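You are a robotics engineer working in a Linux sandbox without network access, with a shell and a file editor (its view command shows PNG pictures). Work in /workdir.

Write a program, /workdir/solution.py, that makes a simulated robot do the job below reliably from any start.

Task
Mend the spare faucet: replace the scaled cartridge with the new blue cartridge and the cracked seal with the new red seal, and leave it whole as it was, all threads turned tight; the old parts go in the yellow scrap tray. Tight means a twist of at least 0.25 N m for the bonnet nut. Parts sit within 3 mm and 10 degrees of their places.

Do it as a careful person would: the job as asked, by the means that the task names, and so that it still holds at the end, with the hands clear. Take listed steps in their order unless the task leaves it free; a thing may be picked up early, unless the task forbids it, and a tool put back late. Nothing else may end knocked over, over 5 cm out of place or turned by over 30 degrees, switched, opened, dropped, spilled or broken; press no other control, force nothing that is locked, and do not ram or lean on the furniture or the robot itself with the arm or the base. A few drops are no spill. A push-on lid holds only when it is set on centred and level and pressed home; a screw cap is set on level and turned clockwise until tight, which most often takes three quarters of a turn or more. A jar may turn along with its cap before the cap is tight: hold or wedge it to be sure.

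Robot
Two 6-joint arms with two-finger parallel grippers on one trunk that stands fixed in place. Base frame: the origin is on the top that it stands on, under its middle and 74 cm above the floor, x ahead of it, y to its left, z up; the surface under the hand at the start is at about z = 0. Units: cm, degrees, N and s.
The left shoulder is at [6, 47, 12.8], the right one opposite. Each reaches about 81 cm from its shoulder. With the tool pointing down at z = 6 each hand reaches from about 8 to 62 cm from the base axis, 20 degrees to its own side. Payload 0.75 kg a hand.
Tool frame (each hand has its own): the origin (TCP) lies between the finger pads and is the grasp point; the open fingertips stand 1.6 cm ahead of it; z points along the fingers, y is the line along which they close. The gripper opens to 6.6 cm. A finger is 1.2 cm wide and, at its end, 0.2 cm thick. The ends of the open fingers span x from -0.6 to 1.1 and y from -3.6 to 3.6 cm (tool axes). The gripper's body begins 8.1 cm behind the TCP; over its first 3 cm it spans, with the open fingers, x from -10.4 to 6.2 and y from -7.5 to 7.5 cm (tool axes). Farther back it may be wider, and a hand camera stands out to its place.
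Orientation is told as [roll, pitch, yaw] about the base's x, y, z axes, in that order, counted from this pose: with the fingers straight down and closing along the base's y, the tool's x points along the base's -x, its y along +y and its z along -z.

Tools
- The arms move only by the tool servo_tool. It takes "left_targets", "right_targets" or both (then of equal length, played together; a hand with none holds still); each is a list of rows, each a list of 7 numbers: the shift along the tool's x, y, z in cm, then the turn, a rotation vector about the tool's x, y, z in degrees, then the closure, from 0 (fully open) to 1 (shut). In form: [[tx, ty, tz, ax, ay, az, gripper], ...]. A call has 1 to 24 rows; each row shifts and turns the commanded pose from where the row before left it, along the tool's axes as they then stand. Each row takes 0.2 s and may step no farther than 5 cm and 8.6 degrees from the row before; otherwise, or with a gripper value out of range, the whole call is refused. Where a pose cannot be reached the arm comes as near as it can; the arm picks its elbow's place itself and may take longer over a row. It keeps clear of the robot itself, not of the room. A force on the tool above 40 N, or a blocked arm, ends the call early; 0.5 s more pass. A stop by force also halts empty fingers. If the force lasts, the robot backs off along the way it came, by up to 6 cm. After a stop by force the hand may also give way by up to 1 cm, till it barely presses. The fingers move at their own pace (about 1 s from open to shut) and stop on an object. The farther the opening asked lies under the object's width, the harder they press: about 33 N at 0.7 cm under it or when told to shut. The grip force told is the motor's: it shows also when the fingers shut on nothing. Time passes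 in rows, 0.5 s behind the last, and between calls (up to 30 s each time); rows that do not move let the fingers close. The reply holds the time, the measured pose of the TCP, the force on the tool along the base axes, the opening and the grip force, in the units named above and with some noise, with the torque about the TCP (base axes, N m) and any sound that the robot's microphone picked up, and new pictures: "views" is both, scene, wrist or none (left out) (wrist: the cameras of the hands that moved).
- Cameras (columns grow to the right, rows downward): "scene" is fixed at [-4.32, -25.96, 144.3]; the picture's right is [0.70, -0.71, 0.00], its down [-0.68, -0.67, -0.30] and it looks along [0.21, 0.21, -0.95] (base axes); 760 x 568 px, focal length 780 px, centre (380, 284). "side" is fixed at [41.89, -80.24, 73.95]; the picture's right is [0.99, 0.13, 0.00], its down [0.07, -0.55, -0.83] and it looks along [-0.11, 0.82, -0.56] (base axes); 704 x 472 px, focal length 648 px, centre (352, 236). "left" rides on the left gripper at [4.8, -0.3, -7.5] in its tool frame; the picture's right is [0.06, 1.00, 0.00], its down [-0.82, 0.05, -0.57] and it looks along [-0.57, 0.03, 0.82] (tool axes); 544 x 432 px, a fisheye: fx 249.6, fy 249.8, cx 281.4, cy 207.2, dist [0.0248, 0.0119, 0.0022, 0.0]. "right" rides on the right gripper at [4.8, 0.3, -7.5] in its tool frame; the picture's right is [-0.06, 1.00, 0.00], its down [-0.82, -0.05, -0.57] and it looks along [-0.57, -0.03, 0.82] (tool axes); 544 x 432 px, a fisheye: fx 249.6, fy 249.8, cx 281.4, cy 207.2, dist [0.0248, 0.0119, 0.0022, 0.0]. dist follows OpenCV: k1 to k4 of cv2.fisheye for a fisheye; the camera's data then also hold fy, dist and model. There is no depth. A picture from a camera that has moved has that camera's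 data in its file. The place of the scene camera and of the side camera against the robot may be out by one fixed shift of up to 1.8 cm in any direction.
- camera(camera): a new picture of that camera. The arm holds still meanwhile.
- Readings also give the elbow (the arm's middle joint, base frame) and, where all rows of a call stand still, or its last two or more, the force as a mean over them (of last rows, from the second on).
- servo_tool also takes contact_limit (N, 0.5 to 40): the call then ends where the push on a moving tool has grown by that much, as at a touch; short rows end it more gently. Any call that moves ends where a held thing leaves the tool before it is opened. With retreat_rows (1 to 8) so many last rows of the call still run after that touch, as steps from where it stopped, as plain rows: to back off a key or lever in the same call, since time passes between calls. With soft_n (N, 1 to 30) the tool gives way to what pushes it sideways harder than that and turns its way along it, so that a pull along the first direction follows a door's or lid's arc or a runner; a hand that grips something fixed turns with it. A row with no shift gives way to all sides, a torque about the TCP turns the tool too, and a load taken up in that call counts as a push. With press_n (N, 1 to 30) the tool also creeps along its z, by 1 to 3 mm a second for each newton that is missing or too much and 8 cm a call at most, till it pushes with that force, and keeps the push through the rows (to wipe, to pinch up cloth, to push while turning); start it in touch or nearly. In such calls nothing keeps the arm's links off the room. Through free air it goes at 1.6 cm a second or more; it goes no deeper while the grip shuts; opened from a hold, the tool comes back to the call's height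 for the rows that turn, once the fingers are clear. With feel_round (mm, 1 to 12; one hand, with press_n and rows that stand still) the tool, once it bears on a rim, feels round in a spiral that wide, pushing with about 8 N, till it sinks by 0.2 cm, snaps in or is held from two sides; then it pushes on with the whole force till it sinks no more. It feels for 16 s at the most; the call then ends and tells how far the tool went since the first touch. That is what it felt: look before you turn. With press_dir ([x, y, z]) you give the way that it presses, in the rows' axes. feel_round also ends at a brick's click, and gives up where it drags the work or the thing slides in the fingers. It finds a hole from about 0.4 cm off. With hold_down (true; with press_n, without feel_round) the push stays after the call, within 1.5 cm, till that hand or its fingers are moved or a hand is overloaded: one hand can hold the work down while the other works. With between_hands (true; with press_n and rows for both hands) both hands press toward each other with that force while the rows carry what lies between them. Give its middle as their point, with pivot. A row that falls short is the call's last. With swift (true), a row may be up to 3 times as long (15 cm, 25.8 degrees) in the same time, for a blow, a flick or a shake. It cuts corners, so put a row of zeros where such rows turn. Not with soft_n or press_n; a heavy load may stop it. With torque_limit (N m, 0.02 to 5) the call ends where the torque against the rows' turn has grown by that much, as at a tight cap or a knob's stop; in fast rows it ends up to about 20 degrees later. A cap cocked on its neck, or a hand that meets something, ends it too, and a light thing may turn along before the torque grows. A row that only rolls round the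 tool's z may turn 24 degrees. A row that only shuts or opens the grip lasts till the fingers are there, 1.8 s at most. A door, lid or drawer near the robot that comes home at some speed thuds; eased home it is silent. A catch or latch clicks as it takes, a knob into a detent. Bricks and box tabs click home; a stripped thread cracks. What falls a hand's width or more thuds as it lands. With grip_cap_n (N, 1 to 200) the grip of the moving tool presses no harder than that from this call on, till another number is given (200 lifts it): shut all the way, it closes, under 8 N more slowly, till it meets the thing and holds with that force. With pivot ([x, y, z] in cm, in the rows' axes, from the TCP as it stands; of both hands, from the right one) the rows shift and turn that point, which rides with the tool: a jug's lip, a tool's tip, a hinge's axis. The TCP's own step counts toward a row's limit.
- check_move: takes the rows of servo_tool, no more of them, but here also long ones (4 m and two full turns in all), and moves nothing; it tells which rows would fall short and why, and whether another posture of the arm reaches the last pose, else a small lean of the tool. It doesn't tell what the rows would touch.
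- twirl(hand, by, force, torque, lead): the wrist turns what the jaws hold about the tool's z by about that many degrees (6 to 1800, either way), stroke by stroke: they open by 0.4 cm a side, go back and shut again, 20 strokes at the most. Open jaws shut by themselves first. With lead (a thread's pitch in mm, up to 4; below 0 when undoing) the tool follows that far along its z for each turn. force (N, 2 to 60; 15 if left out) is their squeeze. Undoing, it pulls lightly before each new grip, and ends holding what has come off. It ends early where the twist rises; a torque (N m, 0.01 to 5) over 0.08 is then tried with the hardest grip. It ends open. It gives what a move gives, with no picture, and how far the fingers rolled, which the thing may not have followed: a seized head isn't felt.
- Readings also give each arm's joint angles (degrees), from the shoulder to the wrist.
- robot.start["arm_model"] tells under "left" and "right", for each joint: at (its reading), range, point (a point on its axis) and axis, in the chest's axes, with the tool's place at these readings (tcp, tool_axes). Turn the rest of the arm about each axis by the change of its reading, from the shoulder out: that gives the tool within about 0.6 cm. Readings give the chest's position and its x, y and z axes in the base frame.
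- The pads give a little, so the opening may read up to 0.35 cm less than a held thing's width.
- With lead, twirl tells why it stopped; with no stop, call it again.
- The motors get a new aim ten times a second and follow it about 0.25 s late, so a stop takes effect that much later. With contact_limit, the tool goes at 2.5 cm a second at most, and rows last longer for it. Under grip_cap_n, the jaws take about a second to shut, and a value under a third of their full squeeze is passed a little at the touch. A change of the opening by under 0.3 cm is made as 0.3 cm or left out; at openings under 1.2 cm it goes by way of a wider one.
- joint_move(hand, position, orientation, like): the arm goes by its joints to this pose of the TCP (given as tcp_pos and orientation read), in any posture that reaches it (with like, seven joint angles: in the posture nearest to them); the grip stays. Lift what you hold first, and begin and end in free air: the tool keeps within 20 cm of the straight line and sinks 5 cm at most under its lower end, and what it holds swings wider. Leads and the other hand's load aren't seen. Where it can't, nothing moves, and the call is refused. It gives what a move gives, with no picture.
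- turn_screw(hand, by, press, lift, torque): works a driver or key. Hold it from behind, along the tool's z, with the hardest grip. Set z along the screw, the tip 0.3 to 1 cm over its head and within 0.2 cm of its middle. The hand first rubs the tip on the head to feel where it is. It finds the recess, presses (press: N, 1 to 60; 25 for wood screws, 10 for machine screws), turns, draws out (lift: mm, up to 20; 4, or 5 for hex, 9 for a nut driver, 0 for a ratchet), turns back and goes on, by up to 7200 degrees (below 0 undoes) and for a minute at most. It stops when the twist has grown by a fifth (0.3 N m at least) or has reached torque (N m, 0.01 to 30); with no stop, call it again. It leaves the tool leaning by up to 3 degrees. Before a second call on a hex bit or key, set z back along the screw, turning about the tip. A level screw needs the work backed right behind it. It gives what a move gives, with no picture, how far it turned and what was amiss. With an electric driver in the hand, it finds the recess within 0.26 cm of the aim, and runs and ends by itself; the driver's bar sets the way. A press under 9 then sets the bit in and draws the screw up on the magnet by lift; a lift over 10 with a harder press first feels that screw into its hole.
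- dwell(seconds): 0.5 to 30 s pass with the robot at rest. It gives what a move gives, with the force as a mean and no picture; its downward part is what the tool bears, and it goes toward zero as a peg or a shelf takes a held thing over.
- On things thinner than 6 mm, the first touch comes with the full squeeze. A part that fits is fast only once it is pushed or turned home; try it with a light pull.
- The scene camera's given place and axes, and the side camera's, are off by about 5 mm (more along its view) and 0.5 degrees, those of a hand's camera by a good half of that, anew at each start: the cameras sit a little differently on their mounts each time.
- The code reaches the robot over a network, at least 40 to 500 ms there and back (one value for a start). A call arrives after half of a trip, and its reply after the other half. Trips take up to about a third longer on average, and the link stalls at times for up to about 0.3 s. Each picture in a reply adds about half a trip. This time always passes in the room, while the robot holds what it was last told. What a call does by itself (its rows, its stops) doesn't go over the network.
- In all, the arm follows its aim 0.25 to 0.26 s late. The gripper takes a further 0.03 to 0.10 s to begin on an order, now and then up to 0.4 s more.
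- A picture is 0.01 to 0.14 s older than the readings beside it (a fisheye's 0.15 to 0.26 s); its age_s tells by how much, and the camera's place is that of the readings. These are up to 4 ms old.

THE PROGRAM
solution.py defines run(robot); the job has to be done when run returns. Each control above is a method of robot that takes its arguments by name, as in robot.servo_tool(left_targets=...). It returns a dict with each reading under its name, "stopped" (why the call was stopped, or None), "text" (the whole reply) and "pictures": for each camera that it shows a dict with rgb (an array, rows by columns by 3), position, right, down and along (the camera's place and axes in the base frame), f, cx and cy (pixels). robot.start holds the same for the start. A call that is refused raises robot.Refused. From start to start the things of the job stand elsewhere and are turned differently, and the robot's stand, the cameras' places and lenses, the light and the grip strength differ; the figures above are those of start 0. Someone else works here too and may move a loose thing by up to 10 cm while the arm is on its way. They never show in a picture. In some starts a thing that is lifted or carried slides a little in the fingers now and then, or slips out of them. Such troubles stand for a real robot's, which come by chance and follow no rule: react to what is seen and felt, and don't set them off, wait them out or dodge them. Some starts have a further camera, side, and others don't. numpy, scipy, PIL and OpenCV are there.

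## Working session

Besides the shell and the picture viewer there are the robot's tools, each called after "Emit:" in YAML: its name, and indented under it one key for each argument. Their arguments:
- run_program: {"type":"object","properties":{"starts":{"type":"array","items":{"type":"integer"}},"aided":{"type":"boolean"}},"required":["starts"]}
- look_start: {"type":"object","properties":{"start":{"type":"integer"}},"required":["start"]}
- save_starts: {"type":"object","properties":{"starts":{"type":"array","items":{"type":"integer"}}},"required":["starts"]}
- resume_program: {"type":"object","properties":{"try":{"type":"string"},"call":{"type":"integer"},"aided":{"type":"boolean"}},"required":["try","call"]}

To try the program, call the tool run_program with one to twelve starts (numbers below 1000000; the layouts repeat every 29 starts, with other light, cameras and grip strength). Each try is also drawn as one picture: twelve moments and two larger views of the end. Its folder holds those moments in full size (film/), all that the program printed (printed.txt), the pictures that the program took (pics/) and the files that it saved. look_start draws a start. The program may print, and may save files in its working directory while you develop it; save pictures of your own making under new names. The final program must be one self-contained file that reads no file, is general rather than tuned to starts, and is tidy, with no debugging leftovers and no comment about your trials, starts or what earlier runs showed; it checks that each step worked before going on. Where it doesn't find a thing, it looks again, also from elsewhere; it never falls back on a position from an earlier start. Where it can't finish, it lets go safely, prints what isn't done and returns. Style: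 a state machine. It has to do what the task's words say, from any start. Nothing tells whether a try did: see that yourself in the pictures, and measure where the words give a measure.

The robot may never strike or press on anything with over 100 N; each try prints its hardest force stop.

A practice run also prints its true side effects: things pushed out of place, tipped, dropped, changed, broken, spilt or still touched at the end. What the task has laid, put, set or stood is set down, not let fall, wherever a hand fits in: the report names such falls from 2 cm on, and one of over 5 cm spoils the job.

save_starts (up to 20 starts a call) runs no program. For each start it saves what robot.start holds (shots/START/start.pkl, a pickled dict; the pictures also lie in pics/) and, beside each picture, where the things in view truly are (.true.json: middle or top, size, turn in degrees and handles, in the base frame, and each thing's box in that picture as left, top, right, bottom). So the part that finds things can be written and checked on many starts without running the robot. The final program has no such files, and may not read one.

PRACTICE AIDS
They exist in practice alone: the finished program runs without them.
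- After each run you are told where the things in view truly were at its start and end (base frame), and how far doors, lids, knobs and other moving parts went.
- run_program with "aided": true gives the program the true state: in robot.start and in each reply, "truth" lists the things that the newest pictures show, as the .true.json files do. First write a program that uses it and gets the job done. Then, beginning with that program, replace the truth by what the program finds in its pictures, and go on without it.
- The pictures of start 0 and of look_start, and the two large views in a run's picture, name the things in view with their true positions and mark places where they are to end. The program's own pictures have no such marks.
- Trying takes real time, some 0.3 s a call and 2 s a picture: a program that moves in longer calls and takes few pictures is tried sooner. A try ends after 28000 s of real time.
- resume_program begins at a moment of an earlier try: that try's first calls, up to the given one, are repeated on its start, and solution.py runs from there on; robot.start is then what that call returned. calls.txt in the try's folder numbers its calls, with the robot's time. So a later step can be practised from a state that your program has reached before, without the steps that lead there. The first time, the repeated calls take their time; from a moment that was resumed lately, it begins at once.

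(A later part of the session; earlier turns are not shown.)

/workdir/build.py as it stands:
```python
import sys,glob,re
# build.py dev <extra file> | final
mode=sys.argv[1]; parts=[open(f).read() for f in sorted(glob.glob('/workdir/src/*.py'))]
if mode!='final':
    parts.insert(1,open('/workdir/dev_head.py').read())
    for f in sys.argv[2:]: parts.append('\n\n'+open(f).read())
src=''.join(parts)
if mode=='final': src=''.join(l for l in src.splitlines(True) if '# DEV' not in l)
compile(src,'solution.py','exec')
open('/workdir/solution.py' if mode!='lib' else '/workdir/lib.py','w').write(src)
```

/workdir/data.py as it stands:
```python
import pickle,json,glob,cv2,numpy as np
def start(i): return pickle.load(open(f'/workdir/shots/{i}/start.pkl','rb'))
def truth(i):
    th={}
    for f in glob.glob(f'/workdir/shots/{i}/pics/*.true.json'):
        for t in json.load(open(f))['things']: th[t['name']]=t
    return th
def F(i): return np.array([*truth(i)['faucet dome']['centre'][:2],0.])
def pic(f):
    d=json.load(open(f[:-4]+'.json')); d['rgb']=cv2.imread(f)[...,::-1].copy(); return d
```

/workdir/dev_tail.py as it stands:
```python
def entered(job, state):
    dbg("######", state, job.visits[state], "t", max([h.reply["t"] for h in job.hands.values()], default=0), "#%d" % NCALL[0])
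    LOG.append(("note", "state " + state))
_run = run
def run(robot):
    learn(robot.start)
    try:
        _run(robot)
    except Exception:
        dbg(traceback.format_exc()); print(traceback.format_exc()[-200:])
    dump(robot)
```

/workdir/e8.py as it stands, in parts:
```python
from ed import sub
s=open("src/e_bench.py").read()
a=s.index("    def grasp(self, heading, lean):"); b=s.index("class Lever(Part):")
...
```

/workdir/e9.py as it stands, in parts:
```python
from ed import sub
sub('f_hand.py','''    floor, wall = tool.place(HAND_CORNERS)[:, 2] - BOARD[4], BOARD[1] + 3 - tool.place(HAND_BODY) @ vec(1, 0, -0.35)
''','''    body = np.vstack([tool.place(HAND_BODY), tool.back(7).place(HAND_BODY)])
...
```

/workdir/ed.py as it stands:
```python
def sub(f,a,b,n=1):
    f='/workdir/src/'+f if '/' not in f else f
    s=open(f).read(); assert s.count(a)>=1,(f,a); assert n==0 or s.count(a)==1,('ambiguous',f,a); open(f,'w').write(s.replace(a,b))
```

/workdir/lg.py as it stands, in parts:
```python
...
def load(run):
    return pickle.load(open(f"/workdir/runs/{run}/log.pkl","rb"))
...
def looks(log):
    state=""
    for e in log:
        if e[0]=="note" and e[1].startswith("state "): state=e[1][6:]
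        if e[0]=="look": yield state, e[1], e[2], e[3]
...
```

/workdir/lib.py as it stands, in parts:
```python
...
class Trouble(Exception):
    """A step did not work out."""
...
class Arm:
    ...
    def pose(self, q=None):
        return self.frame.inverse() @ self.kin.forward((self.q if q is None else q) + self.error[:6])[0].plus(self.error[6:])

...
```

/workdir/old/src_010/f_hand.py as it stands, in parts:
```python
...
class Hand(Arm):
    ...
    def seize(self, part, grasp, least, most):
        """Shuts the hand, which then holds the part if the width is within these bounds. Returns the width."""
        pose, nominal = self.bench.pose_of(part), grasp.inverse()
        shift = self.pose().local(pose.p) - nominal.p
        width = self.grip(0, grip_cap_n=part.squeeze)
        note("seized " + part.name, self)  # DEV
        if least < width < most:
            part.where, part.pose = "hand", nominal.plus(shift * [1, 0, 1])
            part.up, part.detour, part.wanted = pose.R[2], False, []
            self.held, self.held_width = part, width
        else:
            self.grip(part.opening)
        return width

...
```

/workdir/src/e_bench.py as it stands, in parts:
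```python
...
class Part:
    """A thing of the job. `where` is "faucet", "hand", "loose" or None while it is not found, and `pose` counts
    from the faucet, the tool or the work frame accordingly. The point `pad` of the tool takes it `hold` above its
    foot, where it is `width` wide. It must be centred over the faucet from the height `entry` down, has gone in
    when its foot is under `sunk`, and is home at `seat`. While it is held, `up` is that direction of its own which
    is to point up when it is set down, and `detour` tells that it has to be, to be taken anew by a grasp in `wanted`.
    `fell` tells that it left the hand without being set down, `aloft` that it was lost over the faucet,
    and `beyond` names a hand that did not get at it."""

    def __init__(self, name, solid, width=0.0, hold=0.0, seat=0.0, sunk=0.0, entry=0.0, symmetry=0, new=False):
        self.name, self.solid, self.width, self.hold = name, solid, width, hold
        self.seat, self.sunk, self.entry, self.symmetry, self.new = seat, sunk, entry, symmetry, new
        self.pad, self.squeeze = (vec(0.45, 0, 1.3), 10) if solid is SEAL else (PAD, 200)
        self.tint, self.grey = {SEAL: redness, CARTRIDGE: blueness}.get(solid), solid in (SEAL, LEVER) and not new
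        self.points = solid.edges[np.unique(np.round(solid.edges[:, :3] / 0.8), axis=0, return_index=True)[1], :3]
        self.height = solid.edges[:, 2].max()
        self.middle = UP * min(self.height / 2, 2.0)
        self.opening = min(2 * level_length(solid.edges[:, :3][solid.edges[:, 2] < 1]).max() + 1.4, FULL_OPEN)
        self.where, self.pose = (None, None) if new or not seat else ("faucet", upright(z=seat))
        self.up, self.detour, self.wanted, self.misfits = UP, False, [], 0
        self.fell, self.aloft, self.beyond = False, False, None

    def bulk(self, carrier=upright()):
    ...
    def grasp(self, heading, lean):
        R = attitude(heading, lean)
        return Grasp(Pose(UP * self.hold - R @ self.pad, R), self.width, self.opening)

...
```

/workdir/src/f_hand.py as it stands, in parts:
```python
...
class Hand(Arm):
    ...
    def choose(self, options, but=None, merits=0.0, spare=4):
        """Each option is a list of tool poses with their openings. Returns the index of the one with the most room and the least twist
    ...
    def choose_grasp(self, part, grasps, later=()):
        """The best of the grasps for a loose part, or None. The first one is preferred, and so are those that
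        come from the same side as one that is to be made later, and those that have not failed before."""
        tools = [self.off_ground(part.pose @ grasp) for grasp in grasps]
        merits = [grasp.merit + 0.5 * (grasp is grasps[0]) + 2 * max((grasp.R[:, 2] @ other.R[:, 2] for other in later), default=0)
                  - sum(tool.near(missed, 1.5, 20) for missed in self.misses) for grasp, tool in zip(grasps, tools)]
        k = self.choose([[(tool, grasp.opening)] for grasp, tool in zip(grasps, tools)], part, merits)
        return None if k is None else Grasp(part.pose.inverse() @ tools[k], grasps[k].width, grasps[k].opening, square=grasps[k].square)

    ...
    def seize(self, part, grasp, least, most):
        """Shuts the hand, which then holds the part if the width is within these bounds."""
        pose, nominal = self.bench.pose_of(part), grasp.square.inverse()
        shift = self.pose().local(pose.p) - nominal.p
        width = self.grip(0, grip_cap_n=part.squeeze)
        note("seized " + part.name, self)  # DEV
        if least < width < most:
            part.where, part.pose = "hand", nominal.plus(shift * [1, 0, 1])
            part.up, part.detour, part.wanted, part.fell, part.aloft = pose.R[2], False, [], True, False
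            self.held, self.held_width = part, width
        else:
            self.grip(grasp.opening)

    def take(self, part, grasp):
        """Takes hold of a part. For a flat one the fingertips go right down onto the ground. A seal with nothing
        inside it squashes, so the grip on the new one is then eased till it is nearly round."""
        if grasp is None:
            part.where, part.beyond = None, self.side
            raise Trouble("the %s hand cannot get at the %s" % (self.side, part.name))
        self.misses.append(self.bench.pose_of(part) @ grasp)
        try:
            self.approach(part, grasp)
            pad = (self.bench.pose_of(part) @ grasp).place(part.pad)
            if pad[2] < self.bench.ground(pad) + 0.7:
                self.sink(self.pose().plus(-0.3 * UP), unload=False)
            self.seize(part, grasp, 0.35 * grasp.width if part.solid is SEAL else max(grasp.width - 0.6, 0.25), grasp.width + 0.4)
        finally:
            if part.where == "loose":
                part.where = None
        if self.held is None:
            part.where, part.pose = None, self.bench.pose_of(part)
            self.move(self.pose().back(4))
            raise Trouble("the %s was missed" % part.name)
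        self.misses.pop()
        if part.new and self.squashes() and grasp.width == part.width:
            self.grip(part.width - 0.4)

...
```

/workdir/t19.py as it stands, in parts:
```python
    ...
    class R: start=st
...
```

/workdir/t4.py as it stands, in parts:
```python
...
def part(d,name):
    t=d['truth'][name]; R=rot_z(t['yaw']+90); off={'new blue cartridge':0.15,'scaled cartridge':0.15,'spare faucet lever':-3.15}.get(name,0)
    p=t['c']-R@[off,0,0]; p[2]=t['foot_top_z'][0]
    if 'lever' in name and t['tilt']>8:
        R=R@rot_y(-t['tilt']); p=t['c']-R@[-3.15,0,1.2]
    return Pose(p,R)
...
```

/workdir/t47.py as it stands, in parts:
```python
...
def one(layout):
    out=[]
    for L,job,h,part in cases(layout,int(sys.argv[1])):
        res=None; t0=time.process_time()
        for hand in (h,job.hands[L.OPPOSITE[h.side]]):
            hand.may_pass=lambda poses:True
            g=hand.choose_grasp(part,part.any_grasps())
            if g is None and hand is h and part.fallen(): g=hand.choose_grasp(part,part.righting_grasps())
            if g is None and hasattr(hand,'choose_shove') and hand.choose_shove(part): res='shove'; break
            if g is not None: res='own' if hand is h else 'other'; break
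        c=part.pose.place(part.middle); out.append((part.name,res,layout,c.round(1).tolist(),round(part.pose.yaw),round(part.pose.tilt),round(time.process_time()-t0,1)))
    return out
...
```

```bash
cd /workdir; cat > e10.py <<'EOF'
from ed import sub
sub('e_bench.py','''    and `beyond` names a hand that did not get at it."""''','''    `beyond` names a hand that did not get at it, and `cramped` counts how often no grasp had room."""''')
sub('e_bench.py','''        self.fell, self.aloft, self.beyond = False, False, None
''','''        self.fell, self.aloft, self.beyond, self.cramped = False, False, None, 0
''')
sub('f_hand.py','''        come from the same side as one that is to be made later, and those that have not failed before."""''',
'''        come from the same side as one that is to be made later, and those that have not failed before.
        Where there was no room before, the tapered fingers may brush what lies beside the part."""''')
sub('f_hand.py','''        k = self.choose([[(tool, grasp.opening)] for grasp, tool in zip(grasps, tools)], part, merits)
''','''        k = self.choose([[(tool, grasp.opening - 0.3 * min(part.cramped, 5))] for grasp, tool in zip(grasps, tools)], part, merits)
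''')
sub('f_hand.py','''            part.where, part.beyond = None, self.side
            raise Trouble("the %s hand cannot get at''','''            part.where, part.beyond, part.cramped = None, self.side, part.cramped + 1
            raise Trouble("the %s hand cannot get at''')
sub('f_hand.py','''            part.up, part.detour, part.wanted, part.fell, part.aloft = pose.R[2], False, [], True, False
''','''            part.up, part.detour, part.wanted = pose.R[2], False, []
            part.fell, part.aloft, part.cramped = True, False, 0
''')
EOF
PYTHONPATH=. python3 e10.py; python3 build.py lib; python3 build.py dev dev_tail.py; sed -i 's/        res=None$/        res=None; part.cramped=int(os.environ.get("CR",0))/' t44.py; sed -i 's/        res=None; t0=/        part.cramped=int(os.environ.get("CR",0)); res=None; t0=/' t47.py; CR=4 OMP_NUM_THREADS=1 python3 t44.py 16 v | cut -c1-200;  CR=4 OMP_NUM_THREADS=1 python3 t47.py 12 v | cut -c1-200; awk '/FELL/{on=1} on' runs/021_start342/dbg.txt | grep -v "marks\|check \|mount\|settle" | cut -c1-170 | grep "FELL\|TROUBLE\|SEARCH\|== \|held" | head -90
```

```text
lever {'own': 63, 'other': 1}
dome {'own': 62, 'other': 2}
bonnet nut {'own': 61, 'other': 3}
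cracked seal {'own': 60, 'other': 3, None: 1}
scaled cartridge {'own': 61, 'other': 1, None: 2}
new cartridge {'own': 63, None: 1}
new seal {'own': 63, 'other': 1}
('cracked seal', None, 3, [-3.5, 13.6, 1.1], -208, 0)
('scaled cartridge', None, 3, [9.1, 0.6, 2.4], 85, 90)
('scaled cartridge', None, 3, [8.9, 1.0, 2.4], 84, 90)
('new cartridge', None, 3, [-13.1, -4.1, 1.5], -116, 90)
lever {'own': 41, 'other': 5, None: 2} cpu max 0.5
dome {'own': 48} cpu max 0.7
bonnet nut {'own': 47, 'other': 1} cpu max 0.3
cracked seal {'own': 36, 'other': 11, None: 1} cpu max 0.6
new cartridge {'own': 47, 'other': 1} cpu max 0.3
new seal {'other': 13, 'own': 31, None: 4} cpu max 0.7
('lever', None, 2, [-6.0, -2.0, 5.0], -206, 11, 0.2)
('cracked seal', None, 2, [-5.1, -0.4, 3.9], -243, 0, 0.2)
('new seal', None, 2, [-7.6, 0.1, 3.9], -3, 0, 0.2)
('new seal', None, 2, [-5.4, -0.0, 3.9], -243, 0, 0.2)
('new seal', None, 2, [-5.1, 0.2, 3.9], -87, 0, 0.2)
('lever', None, 3, [-2.5, 3.2, 5.0], -165, 11, 0.2)
('new seal', None, 3, [-5.3, 0.1, 3.9], -257, 0, 0.2)
FELL ('bonnet nut', 'nut_off', 'away', 1.2) [ 0.42 -1.11 19.75] 0.0
TROUBLE nut_off the bonnet nut slipped from the hand
== find bonnet nut t 150.9 #75 r [ 0.51 -1.16 19.74] h51 l20 w 5.76 F [7.2, 7.4, 1.5] 0.04
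  SEARCH bonnet nut 4 1 0.70 [ 2.71 -5.06  5.05] 4/180 0 T [ 2.6 -5.1  3.9] 56/180
== seized bonnet nut t 165.5 #84 r [ 2.72 -5.33  5.86] h-261 l50 w 4.42 F [-4.0, -1.7, 2.7] -0.22
  held bonnet nut 0.64 [ 2.54 -5.    9.72] tilt 178.0 slid [ 0.04 -0.   -0.13] T [ 2.6 -5.2  7.1] 56/180
  held bonnet nut 0.52 [  2.55 -25.31  10.2 ] tilt 91.6 slid [ 0.02 -0.   -0.13] T [  3.  -26.6   7.1] 107/91
== down bonnet nut t 179.3 #91 r [  2.96 -26.25   3.43] h-250 l39 w 4.42 F [0.0, 0.5, -4.7] -0.08
== find bonnet nut t 182.3 #93 r [  1.99 -23.16   7.51] h-250 l39 w 5.89 F [0.2, -0.9, -6.8] 0.21
  SEARCH bonnet nut 4 1 0.64 [  3.32 -26.66   3.12] -71/90 0 T [  3.3 -26.6   0.1] 109/90
== seized bonnet nut t 197.9 #100 r [  3.08 -26.36   3.95] h-70 l51 w 4.35 F [0.2, -0.8, 3.5] 0.02
  held bonnet nut 0.58 [  3.79 -28.18   6.49] tilt 89.4 slid [-0.03 -0.01 -0.03] T [  3.3 -26.6   3.4] 109/90
  held bonnet nut 0.53 [ -2.97 -12.98   7.62] tilt 0.4 slid [ 0.05  0.   -0.07] T [ -2.9 -13.    7.6] 99/179
== down bonnet nut t 212.8 #108 r [ -2.35 -13.32   2.82] h-45 l37 w 4.35 F [1.2, 0.3, -5.6] 0.08
== find bonnet nut t 216.0 #110 r [ -0.16 -15.48   6.87] h-45 l37 w 5.95 F [-0.8, -0.6, -6.2] -0.19
  SEARCH bonnet nut 4 1 0.59 [ -2.78 -12.91   2.28] 3/180 0 T [ -2.8 -12.8   0.9] 100/180
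  SEARCH bonnet nut 4 2 0.63 [ -2.75 -12.91   2.36] -0/180 0 T [ -2.8 -12.8   0.9] 100/180
== seized bonnet nut t 234.4 #119 r [ -2.51 -13.18   3.01] h-236 l49 w 4.35 F [-0.6, 0.0, 4.1] 0.0
  held bonnet nut 0.67 [ -2.87 -12.71   6.92] tilt 176.0 slid [-0.03 -0.03  0.03] T [ -2.8 -12.8   4.2] 99/180
  held bonnet nut 0.62 [ -0.59 -13.81   9.76] tilt 89.8 slid [-0.01  0.01  0.03] T [ -1.4 -12.9   6.8] -49/94
== down bonnet nut t 251.7 #128 r [ -0.99 -13.29   3.62] h-47 l36 w 4.32 F [-0.9, 0.3, -6.0] -0.19
== find bonnet nut t 254.9 #130 r [  1.26 -15.38   7.98] h-47 l36 w 5.92 F [-0.8, 0.6, -5.8] -0.15
  SEARCH bonnet nut 4 1 0.26 [ -2.15 -12.99   3.15] -136/90 0 T [ -1.4 -12.9   0.2] -47/90
  SEARCH bonnet nut 4 2 0.61 [ -1.41 -12.98   3.16] -47/90 0 T [ -1.4 -12.9   0.2] -47/90
== seized bonnet nut t 275.9 #141 r [ -1.7  -12.89   3.87] h-226 l16 w 4.29 F [-3.8, -2.4, 1.5] -0.09
  held bonnet nut 0.58 [ -0.56 -13.95   6.21] tilt 89.3 slid [-0.02 -0.01 -0.01] T [ -1.4 -13.    3.3] -47/90
  held bonnet nut 0.57 [  0.9 -25.6   9.9] tilt 90.8 slid [ 0. -0. -0.] T [  1.3 -26.6   6.9] 109/91
== down bonnet nut t 294.3 #150 r [  1.75 -26.94   3.96] h-69 l15 w 4.29 F [0.6, 0.6, -6.4] 0.03
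== seized bonnet nut t 312.0 #159 r [  2.12 -26.88   3.89] h-251 l51 w 4.29 F [-4.1, 0.5, 2.4] -0.07
  held bonnet nut 0.53 [  1.62 -25.15   6.18] tilt 88.6 slid [ 0.01 -0.01 -0.11] T [  1.8 -26.6   3.1] 109/90
  held bonnet nut 0.85 [ -3.12 -12.94   7.65] tilt 0.8 slid [ 0.04  0.   -0.08] T [ -3.1 -12.9   7.6] -15/2
== down bonnet nut t 329.5 #168 r [ -2.27 -13.17   2.79] h-45 l37 w 4.29 F [-2.5, -0.6, -5.7] -0.19
== find bonnet nut t 332.5 #170 r [ -0.04 -15.39   6.93] h-45 l37 w 5.98 F [-0.9, -0.1, -6.4] -0.19
  SEARCH bonnet nut 4 1 0.48 [ -2.74 -12.74   2.21] -0/0 0 T [ -2.7 -12.7   0.9] -15/0
  SEARCH bonnet nut 4 2 0.51 [ -2.71 -12.69   2.26] 1/1 0 T [ -2.7 -12.7   0.9] -15/0
== seized bonnet nut t 354.7 #183 r [ -2.84 -12.72   3.23] h-241 l19 w 4.42 F [-5.8, -4.2, 2.0] -0.16
  held bonnet nut 0.73 [ -2.96 -12.86   3.95] tilt 0.0 slid [ 0.05 -0.02  0.03] T [ -2.9 -12.8   4. ] -15/0
TROUBLE nut_off the bonnet nut cannot be got into the hand as it is needed
  held bonnet nut 0.62 [  1.41 -21.24   7.7 ] tilt 0.5 slid [-0.   -0.    0.01] T [  1.4 -21.2   7.6] -105/1
== down bonnet nut t 369.3 #191 r [  1.73 -21.02   3.28] h28 l20 w 4.42 F [2.8, 0.9, -5.0] -0.09
== reached 0.60: [-0.1   0.2  -0.12] t 388.3 #203 l [-0.14  0.45 14.57] h-64 l34 w 3.71 F [-5.1, 11.0, -3.9] 0.0
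== reached 0.48: [-0.08  0.35 -0.1 ] t 392.1 #206 l [-0.11  0.61 14.47] h-64 l34 w 3.74 F [2.9, -5.6, 0.0] 0.01
== reached 0.20: [0.03 0.1  0.  ] t 397.9 #211 l [-0.01  0.36 14.29] h-64 l34 w 3.68 F [-2.3, 3.8, -4.2] -0.02
== seized cracked seal t 399.7 #212 l [-0.04  0.34 14.34] h-64 l34 w 2.88 F [2.0, -3.5, -0.1] 0.02
  held cracked seal 0.62 [ 0.08  0.09 14.28] tilt 1.6 slid [ 0.03  0.01 -0.01] T [ 0.   0.  14.3] -4/1
  held cracked seal 0.70 [ 0.02  0.07 17.01] tilt 1.7 slid [-0.  0. -0.] T [ 0.  -0.1 17. ] -4/1
== pulled off t 404.2 #215 l [-0.12  0.3  19.03] h-64 l36 w 2.88 F [-5.5, 13.2, -5.0] -0.04
  held cracked seal 0.65 [ 8.82 20.19  7.82] tilt 0.7 slid [ 0. -0.  0.] T [ 8.8 20.   7.8] 46/1
== down cracked seal t 416.2 #224 l [ 9.   20.05  3.31] h-13 l35 w 2.88 F [-1.9, 3.8, -4.7] -0.2
== seized scaled cartridge t 430.3 #232 l [ 0.09  0.32 15.82] h-90 l35 w 0.8 F [-6.2, 8.4, -0.5] 0.09
  held scaled cartridge 0.63 [-0.02 -0.02 12.66] tilt 0.8 slid [-0.11  0.02  0.03] T [ 0.05  0.1  12.7 ] -1/1
== pulled off t 432.7 #233 l [ 0.02  0.34 20.05] h-90 l35 w 0.8 F [-1.7, 2.9, -0.1] -0.11
  held scaled cartridge 0.64 [ 6.07 23.51  8.61] tilt 0.9 slid [-0.02  0.01  0.01] T [ 6.   23.49  8.6 ] 46/0
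== down scaled cartridge t 445.1 #242 l [ 6.12 23.76  8.71] h-43 l35 w 0.8 F [-1.2, 0.1, -4.4] -0.09
== seized new cartridge t 463.0 #253 r [-11.33 -17.79   8.38] h64 l19 w 0.8 F [0.5, 0.9, -0.6] -0.03
  held new cartridge 0.63 [-11.12 -17.73   4.27] tilt 1.1 slid [ 0.   -0.02  0.01] T [-11.13 -17.83   4.3 ] -26/1
  held new cartridge 0.59 [-2.59 -3.21 12.46] tilt 0.9 slid [ 0.02  0.   -0.05] T [-2.45 -3.2  12.4 ] 0/1
  held new cartridge 0.59 [-0.05 -0.04 12.29] tilt 0.2 slid [-0.02 -0.01  0.02] T [ 0.05 -0.1  12.3 ] -1/1
  held new cartridge 0.62 [ 0.03 -0.02 11.83] tilt 0.2 slid [0.01 0.01 0.  ] T [ 0.15 -0.1  11.9 ] 0/0
  held new cartridge 0.61 [-0.06 -0.01 11.7 ] tilt 0.0 slid [-0.   -0.02  0.  ] T [ 0.05 -0.1  11.7 ] -1/0
== nodded new cartridge t 477.3 #263 r [-0.01  0.13 17.87] h-269 l18 w 0.8 F [-0.4, -0.1, 1.8] 0.04
== sunk new cartridge t 482.8 #267 r [-0.04  0.08 15.93] h-269 l20 w 0.8 F [0.5, 2.8, -3.8] -0.09
  held new cartridge 0.55 [0.03 0.09 8.48] tilt 0.1 slid [ 0.08  0.02 -0.05] T [0.05 0.   8.5 ] 0/0
== find new seal t 489.2 #271 r [-0.66 -1.09 20.12] h53 l20 w 4.38 F [6.9, 8.6, 1.3] 0.02
  SEARCH new seal 4 1 0.57 [ -4.   -24.05   1.92] -2/0 0 T [ -4.  -24.    1.7] -180/0
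== seized new seal t 500.9 #278 r [ -4.07 -24.16   3.21] h53 l20 w 2.94 F [-0.3, 1.1, 0.1] 0.02
  held new seal 0.55 [ -4.46 -24.61   4.96] tilt 64.0 slid [ 0.3   0.01 -0.37] T [ -4.1 -24.    4. ] 179/22
TROUBLE fit_seal the new seal has turned in the fingers
TROUBLE fit_seal the new seal has turned in the fingers
  held new seal 0.56 [ -9.07 -15.78   9.12] tilt 90.4 slid [0.01 0.01 0.  ] T [ -8.7 -15.3   7.2] -178/48
== down new seal t 516.5 #287 r [ -8.01 -14.62   3.35] h49 l4 w 2.91 F [1.7, 3.4, -1.1] 0.01
== find new seal t 519.4 #289 r [ -7.62 -14.26   8.67] h49 l3 w 4.42 F [-0.4, -0.2, -6.7] -0.02
  SEARCH new seal 4 1 0.63 [ -8.73 -15.28   1.09] -1/0 0 T [ -8.7 -15.2   0.9] 169/0
== seized new seal t 535.1 #298 r [ -8.47 -15.24   2.79] h-259 l20 w 2.59 F [-4.2, -5.4, 14.7] -0.18
TROUBLE fit_seal the new seal slipped from the hand
== find new seal t 538.2 #300 r [ -8.38 -15.1    6.45] h-259 l21 w 2.62 F [0.5, 0.9, -7.1] -0.14
  SEARCH new seal 4 1 0.67 [ -8.41 -15.02   1.08] 1/0 0 T [ -8.4 -14.9   0.9] 160/0
== seized new seal t 554.3 #309 r [ -8.22 -15.02   2.78] h-259 l20 w 2.75 F [-2.4, -4.0, 13.8] -0.1
  held new seal 0.67 [ -7.92 -14.89   4.57] tilt 1.1 slid [ 0.07 -0.02  0.06] T [ -7.9 -14.7   4.5] 161/1
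  held new seal 0.64 [-2.5  -3.41 17.05] tilt 0.3 slid [ 0.01 -0.    0.01] T [-2.4 -3.3 17. ] 113/0
  held new seal 0.63 [-0.03 -0.11 17.16] tilt 0.6 slid [-0.02 -0.    0.03] T [ 0.   0.  17.1] 113/1
  held new seal 0.49 [ 0.03  0.12 14.05] tilt 0.2 slid [-0.02 -0.01 -0.  ] T [ 0.1  0.2 13.9] 113/2
  held new seal 0.48 [-0.1  -0.12 13.78] tilt 0.9 slid [ 0.01  0.   -0.  ] T [ 0.   0.  13.7] 114/3
  held new seal 0.49 [ 0.02 -0.03 13.87] tilt 1.1 slid [-0.    0.    0.02] T [ 0.1  0.1 13.8] 114/2
== hooked [ 0.09  0.1  13.39] t 573.2 #322 r [ 0.11  0.13 15.37] h53 l20 w 2.88 F [-1.7, -2.5, 0.3] 0.0
== lowered [ 0.09  0.1  13.39] t 573.2 #322 r [ 0.11  0.13 15.37] h53 l20 w 2.88 F [-1.7, -2.5, 0.3] 0.0
== seized bonnet nut t 585.4 #330 r [  1.62 -21.04   3.24] h28 l19 w 4.42 F [1.8, 1.3, 0.4] 0.02
  held bonnet nut 0.68 [  2.04 -20.81   4.55] tilt 1.4 slid [-0.01 -0.03  0.03] T [  2.  -20.7   4.5] -105/1
  held bonnet nut 0.64 [-2.68 -3.39 16.92] tilt 1.0 slid [-0.01  0.    0.03] T [-2.6 -3.3 16.9] -80/1
  held bonnet nut 0.64 [ 0.12 -0.2  16.96] tilt 0.8 slid [ 0.01 -0.   -0.  ] T [ 0.2 -0.2 16.9] -81/1
```

```bash
cd /workdir; python3 build.py lib; python3 build.py dev dev_tail.py; (OMP_NUM_THREADS=1 timeout 500 python3 fake.py 0 2 4 12:1011 2>&1 | tail -12 | cut -c1-200) & (OMP_NUM_THREADS=1 timeout 500 python3 fake.py 13 18 5:1022 7:1002 2>&1 | tail -12 | cut -c1-200); wait
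```

```text
@@ 0 t 462 calls 262 pics 95 cpu 6 | -4,12h-73 -2,25h-23 10,10h-94 9,19h-25 7,23h-21 1,-26h-254 | OK | 
@@ 2 t 442 calls 250 pics 87 cpu 6 | 13,-24h23 -8,-18h48 2,-25h-1 8,20h-11 6,24h-39 | OK | 
@@ 4 t 480 calls 274 pics 99 cpu 7 | -1,15h-16 -2,25h-1 11,10h-99 9,20h-30 6,24h-27 -9,-16h-268 -9,-26h52 | OK | 
@@ 12:1011 t 564 calls 312 pics 119 cpu 9 | -5,15h-81 -5,29h63 -8,20h73 -4,12h-80 10,10h-98 -2,25h2 9,22h35 10,17h-30 -9,-27h-55 | take the lever off: the lever slipped from the hand / OK | ['SLIP lev
@@ 13 t 465 calls 264 pics 94 cpu 6 | 9,-16h34 -3,-13h48 3,-25h27 8,20h-11 6,24h-39 -9,-26h-262 | OK | 
@@ 18 t 483 calls 274 pics 99 cpu 7 | -3,12h-53 -2,25h-8 -2,18h43 9,20h-35 6,24h-33 6,-20h68 -9,-25h47 | OK | 
@@ 5:1022 t 590 calls 328 pics 124 cpu 10 | -3,12h-53 -19,13h45 -2,25h-158 -2,26h-68 -2,26h-188 -2,25h-8 -2,18h43 9,20h-35 6,24h-33 6,-20h-231 | take the dome off: the dome slipped from the hand / OK 
@@ 7:1002 t 445 calls 251 pics 88 cpu 5 | -1,15h-15 -2,25h-1 11,10h-99 9,20h-30 6,24h-27 | OK | 
```

```bash
cd /workdir; ls runs/021_start337 | head -20; cat > t56.py <<'EOF'
from lg import *
import glob,sys
for d in sorted(glob.glob('runs/%s_*'%sys.argv[1])):
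    run=d.split('/')[1]
    try: st,log=load(run)
    except Exception as e: print(run,'no log'); continue
    last={}
    for s,sd,p,i in looks(log):
        for k,t in (i.get('truth') or {}).items():
            if t.get('new'): last[k]=(t['c'],t['tilt'],s)
    print(run,[(k,v) for k,v in last.items() if 'new' in k and 'seal' in k or 'red' in k])
EOF
python3 t56.py 021 | cut -c1-200; cat dev_head.py | head -80
```

```text
calls.txt
dbg.txt
film
film.png
log.pkl
pics
printed.txt
solution.py
import pickle, time, traceback, sys, os, builtins  # DEV
LOG, DBG, NCALL, TRUE, FRAME = [], [], [0], {}, [np.zeros(3)]  # DEV
np.set_printoptions(precision=2, suppress=True, linewidth=220)  # DEV
START = int(os.getcwd().split("start")[-1].split("_")[0]) if "runs" in os.getcwd() else 0  # DEV
def dbg(*a):  # DEV
    if not DBG: DBG.append(open("dbg.txt", "w") if "runs" in os.getcwd() else sys.stdout)  # DEV
    builtins.print(*a, file=DBG[0], flush=True)  # DEV
def learn(r):  # DEV
    things = [t for t in r.get("truth") or [] if "centre" in t]  # DEV
    if not TRUE and things: FRAME[0] = np.array([*[t for t in things if t["name"] == "faucet dome"][0]["centre"][:2], 0.0])  # DEV
    for t in TRUE.values(): t["new"] = False  # DEV
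    for t in things: TRUE[t["name"]] = dict(t, c=np.array(t["centre"]) - FRAME[0], new=True)  # DEV
def truth_faucet():  # DEV
    b = TRUE.get("spare faucet body")  # DEV
    return "T %s %d" % ((b["c"] + rot_z(b["yaw"] + 90) @ [1.5, 0, 0])[:2], b["yaw"] + 90) if b else ""  # DEV
def truth_part(part):  # DEV
    key = {"new cartridge": "blue cart", "new seal": "red seal"}.get(part.name, part.name)  # DEV
    for n, t in TRUE.items():  # DEV
        if key in n:  # DEV
            p = t["c"] - rot_z(t["yaw"] + 90) @ [0.15 * ("cart" in n) - 3.15 * ("lever" in n), 0, 0]; p[2] = t["foot_top_z"][0]  # DEV
            return "T%s %s %d/%d" % ("" if t["new"] else "(old)", p, wrap(t["yaw"] + 90), t["tilt"])  # DEV
    return ""  # DEV
def logged(arm, rows, options):  # DEV
    r = arm.reply; NCALL[0] += 1  # DEV
    if r.get("pictures"): learn(r)  # DEV
    LOG.append(("call", arm.side, rows, options, {k: v for k, v in r.items() if k != "pictures"}, tuple(arm.pose())))  # DEV
    text = [l[:170] for l in r["text"].split("\n") if ("out of reach" in l or not l.startswith(("left_", "right_", "chest", "t:", "stops so far", "left joints", "right joints")))]  # DEV
    if text: dbg("   TEXT #%d" % NCALL[0], text)  # DEV
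def logged_picture(arm, r):  # DEV
    NCALL[0] += 1; learn(r); return r  # DEV
def logged_look(arm, view, picture):  # DEV
    b = arm.bench  # DEV
    LOG.append(("look", arm.side, picture, dict(n=NCALL[0], t=arm.reply["t"], w=arm.width, camera=tuple(view.pose), mount=tuple(arm.mount), faucet=tuple(b.faucet), marks=view.marks, truth=copy.deepcopy(TRUE), parts={p.name: (p.where, p.pose and tuple(p.pose)) for p in b.parts})))  # DEV
def note(tag, arm):  # DEV
    pose = arm.pose(); r = arm.reply; s = arm.side  # DEV
    dbg("==", tag, "t", r["t"], "#%d" % NCALL[0], s[0], pose.p, "h%d l%d" % (pose.yaw, 180 - pose.tilt), "w", arm.width, "F", r[s + "_wrist_force"], r[s + "_ft_torque"][2])  # DEV
    LOG.append(("note", tag))  # DEV
def dump(robot):  # DEV
    pickle.dump((robot.start, LOG), open("log.pkl", "wb"))  # DEVTraceback (most recent call last):
  File "/workdir/t56.py", line 10, in <module>
    if t.get('new'): last[k]=(t['c'],t['tilt'],s)
                                     ~^^^^^^^^
KeyError: 'tilt'
```

```bash
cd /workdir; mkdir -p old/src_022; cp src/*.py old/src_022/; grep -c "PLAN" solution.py
```

```text
0
```

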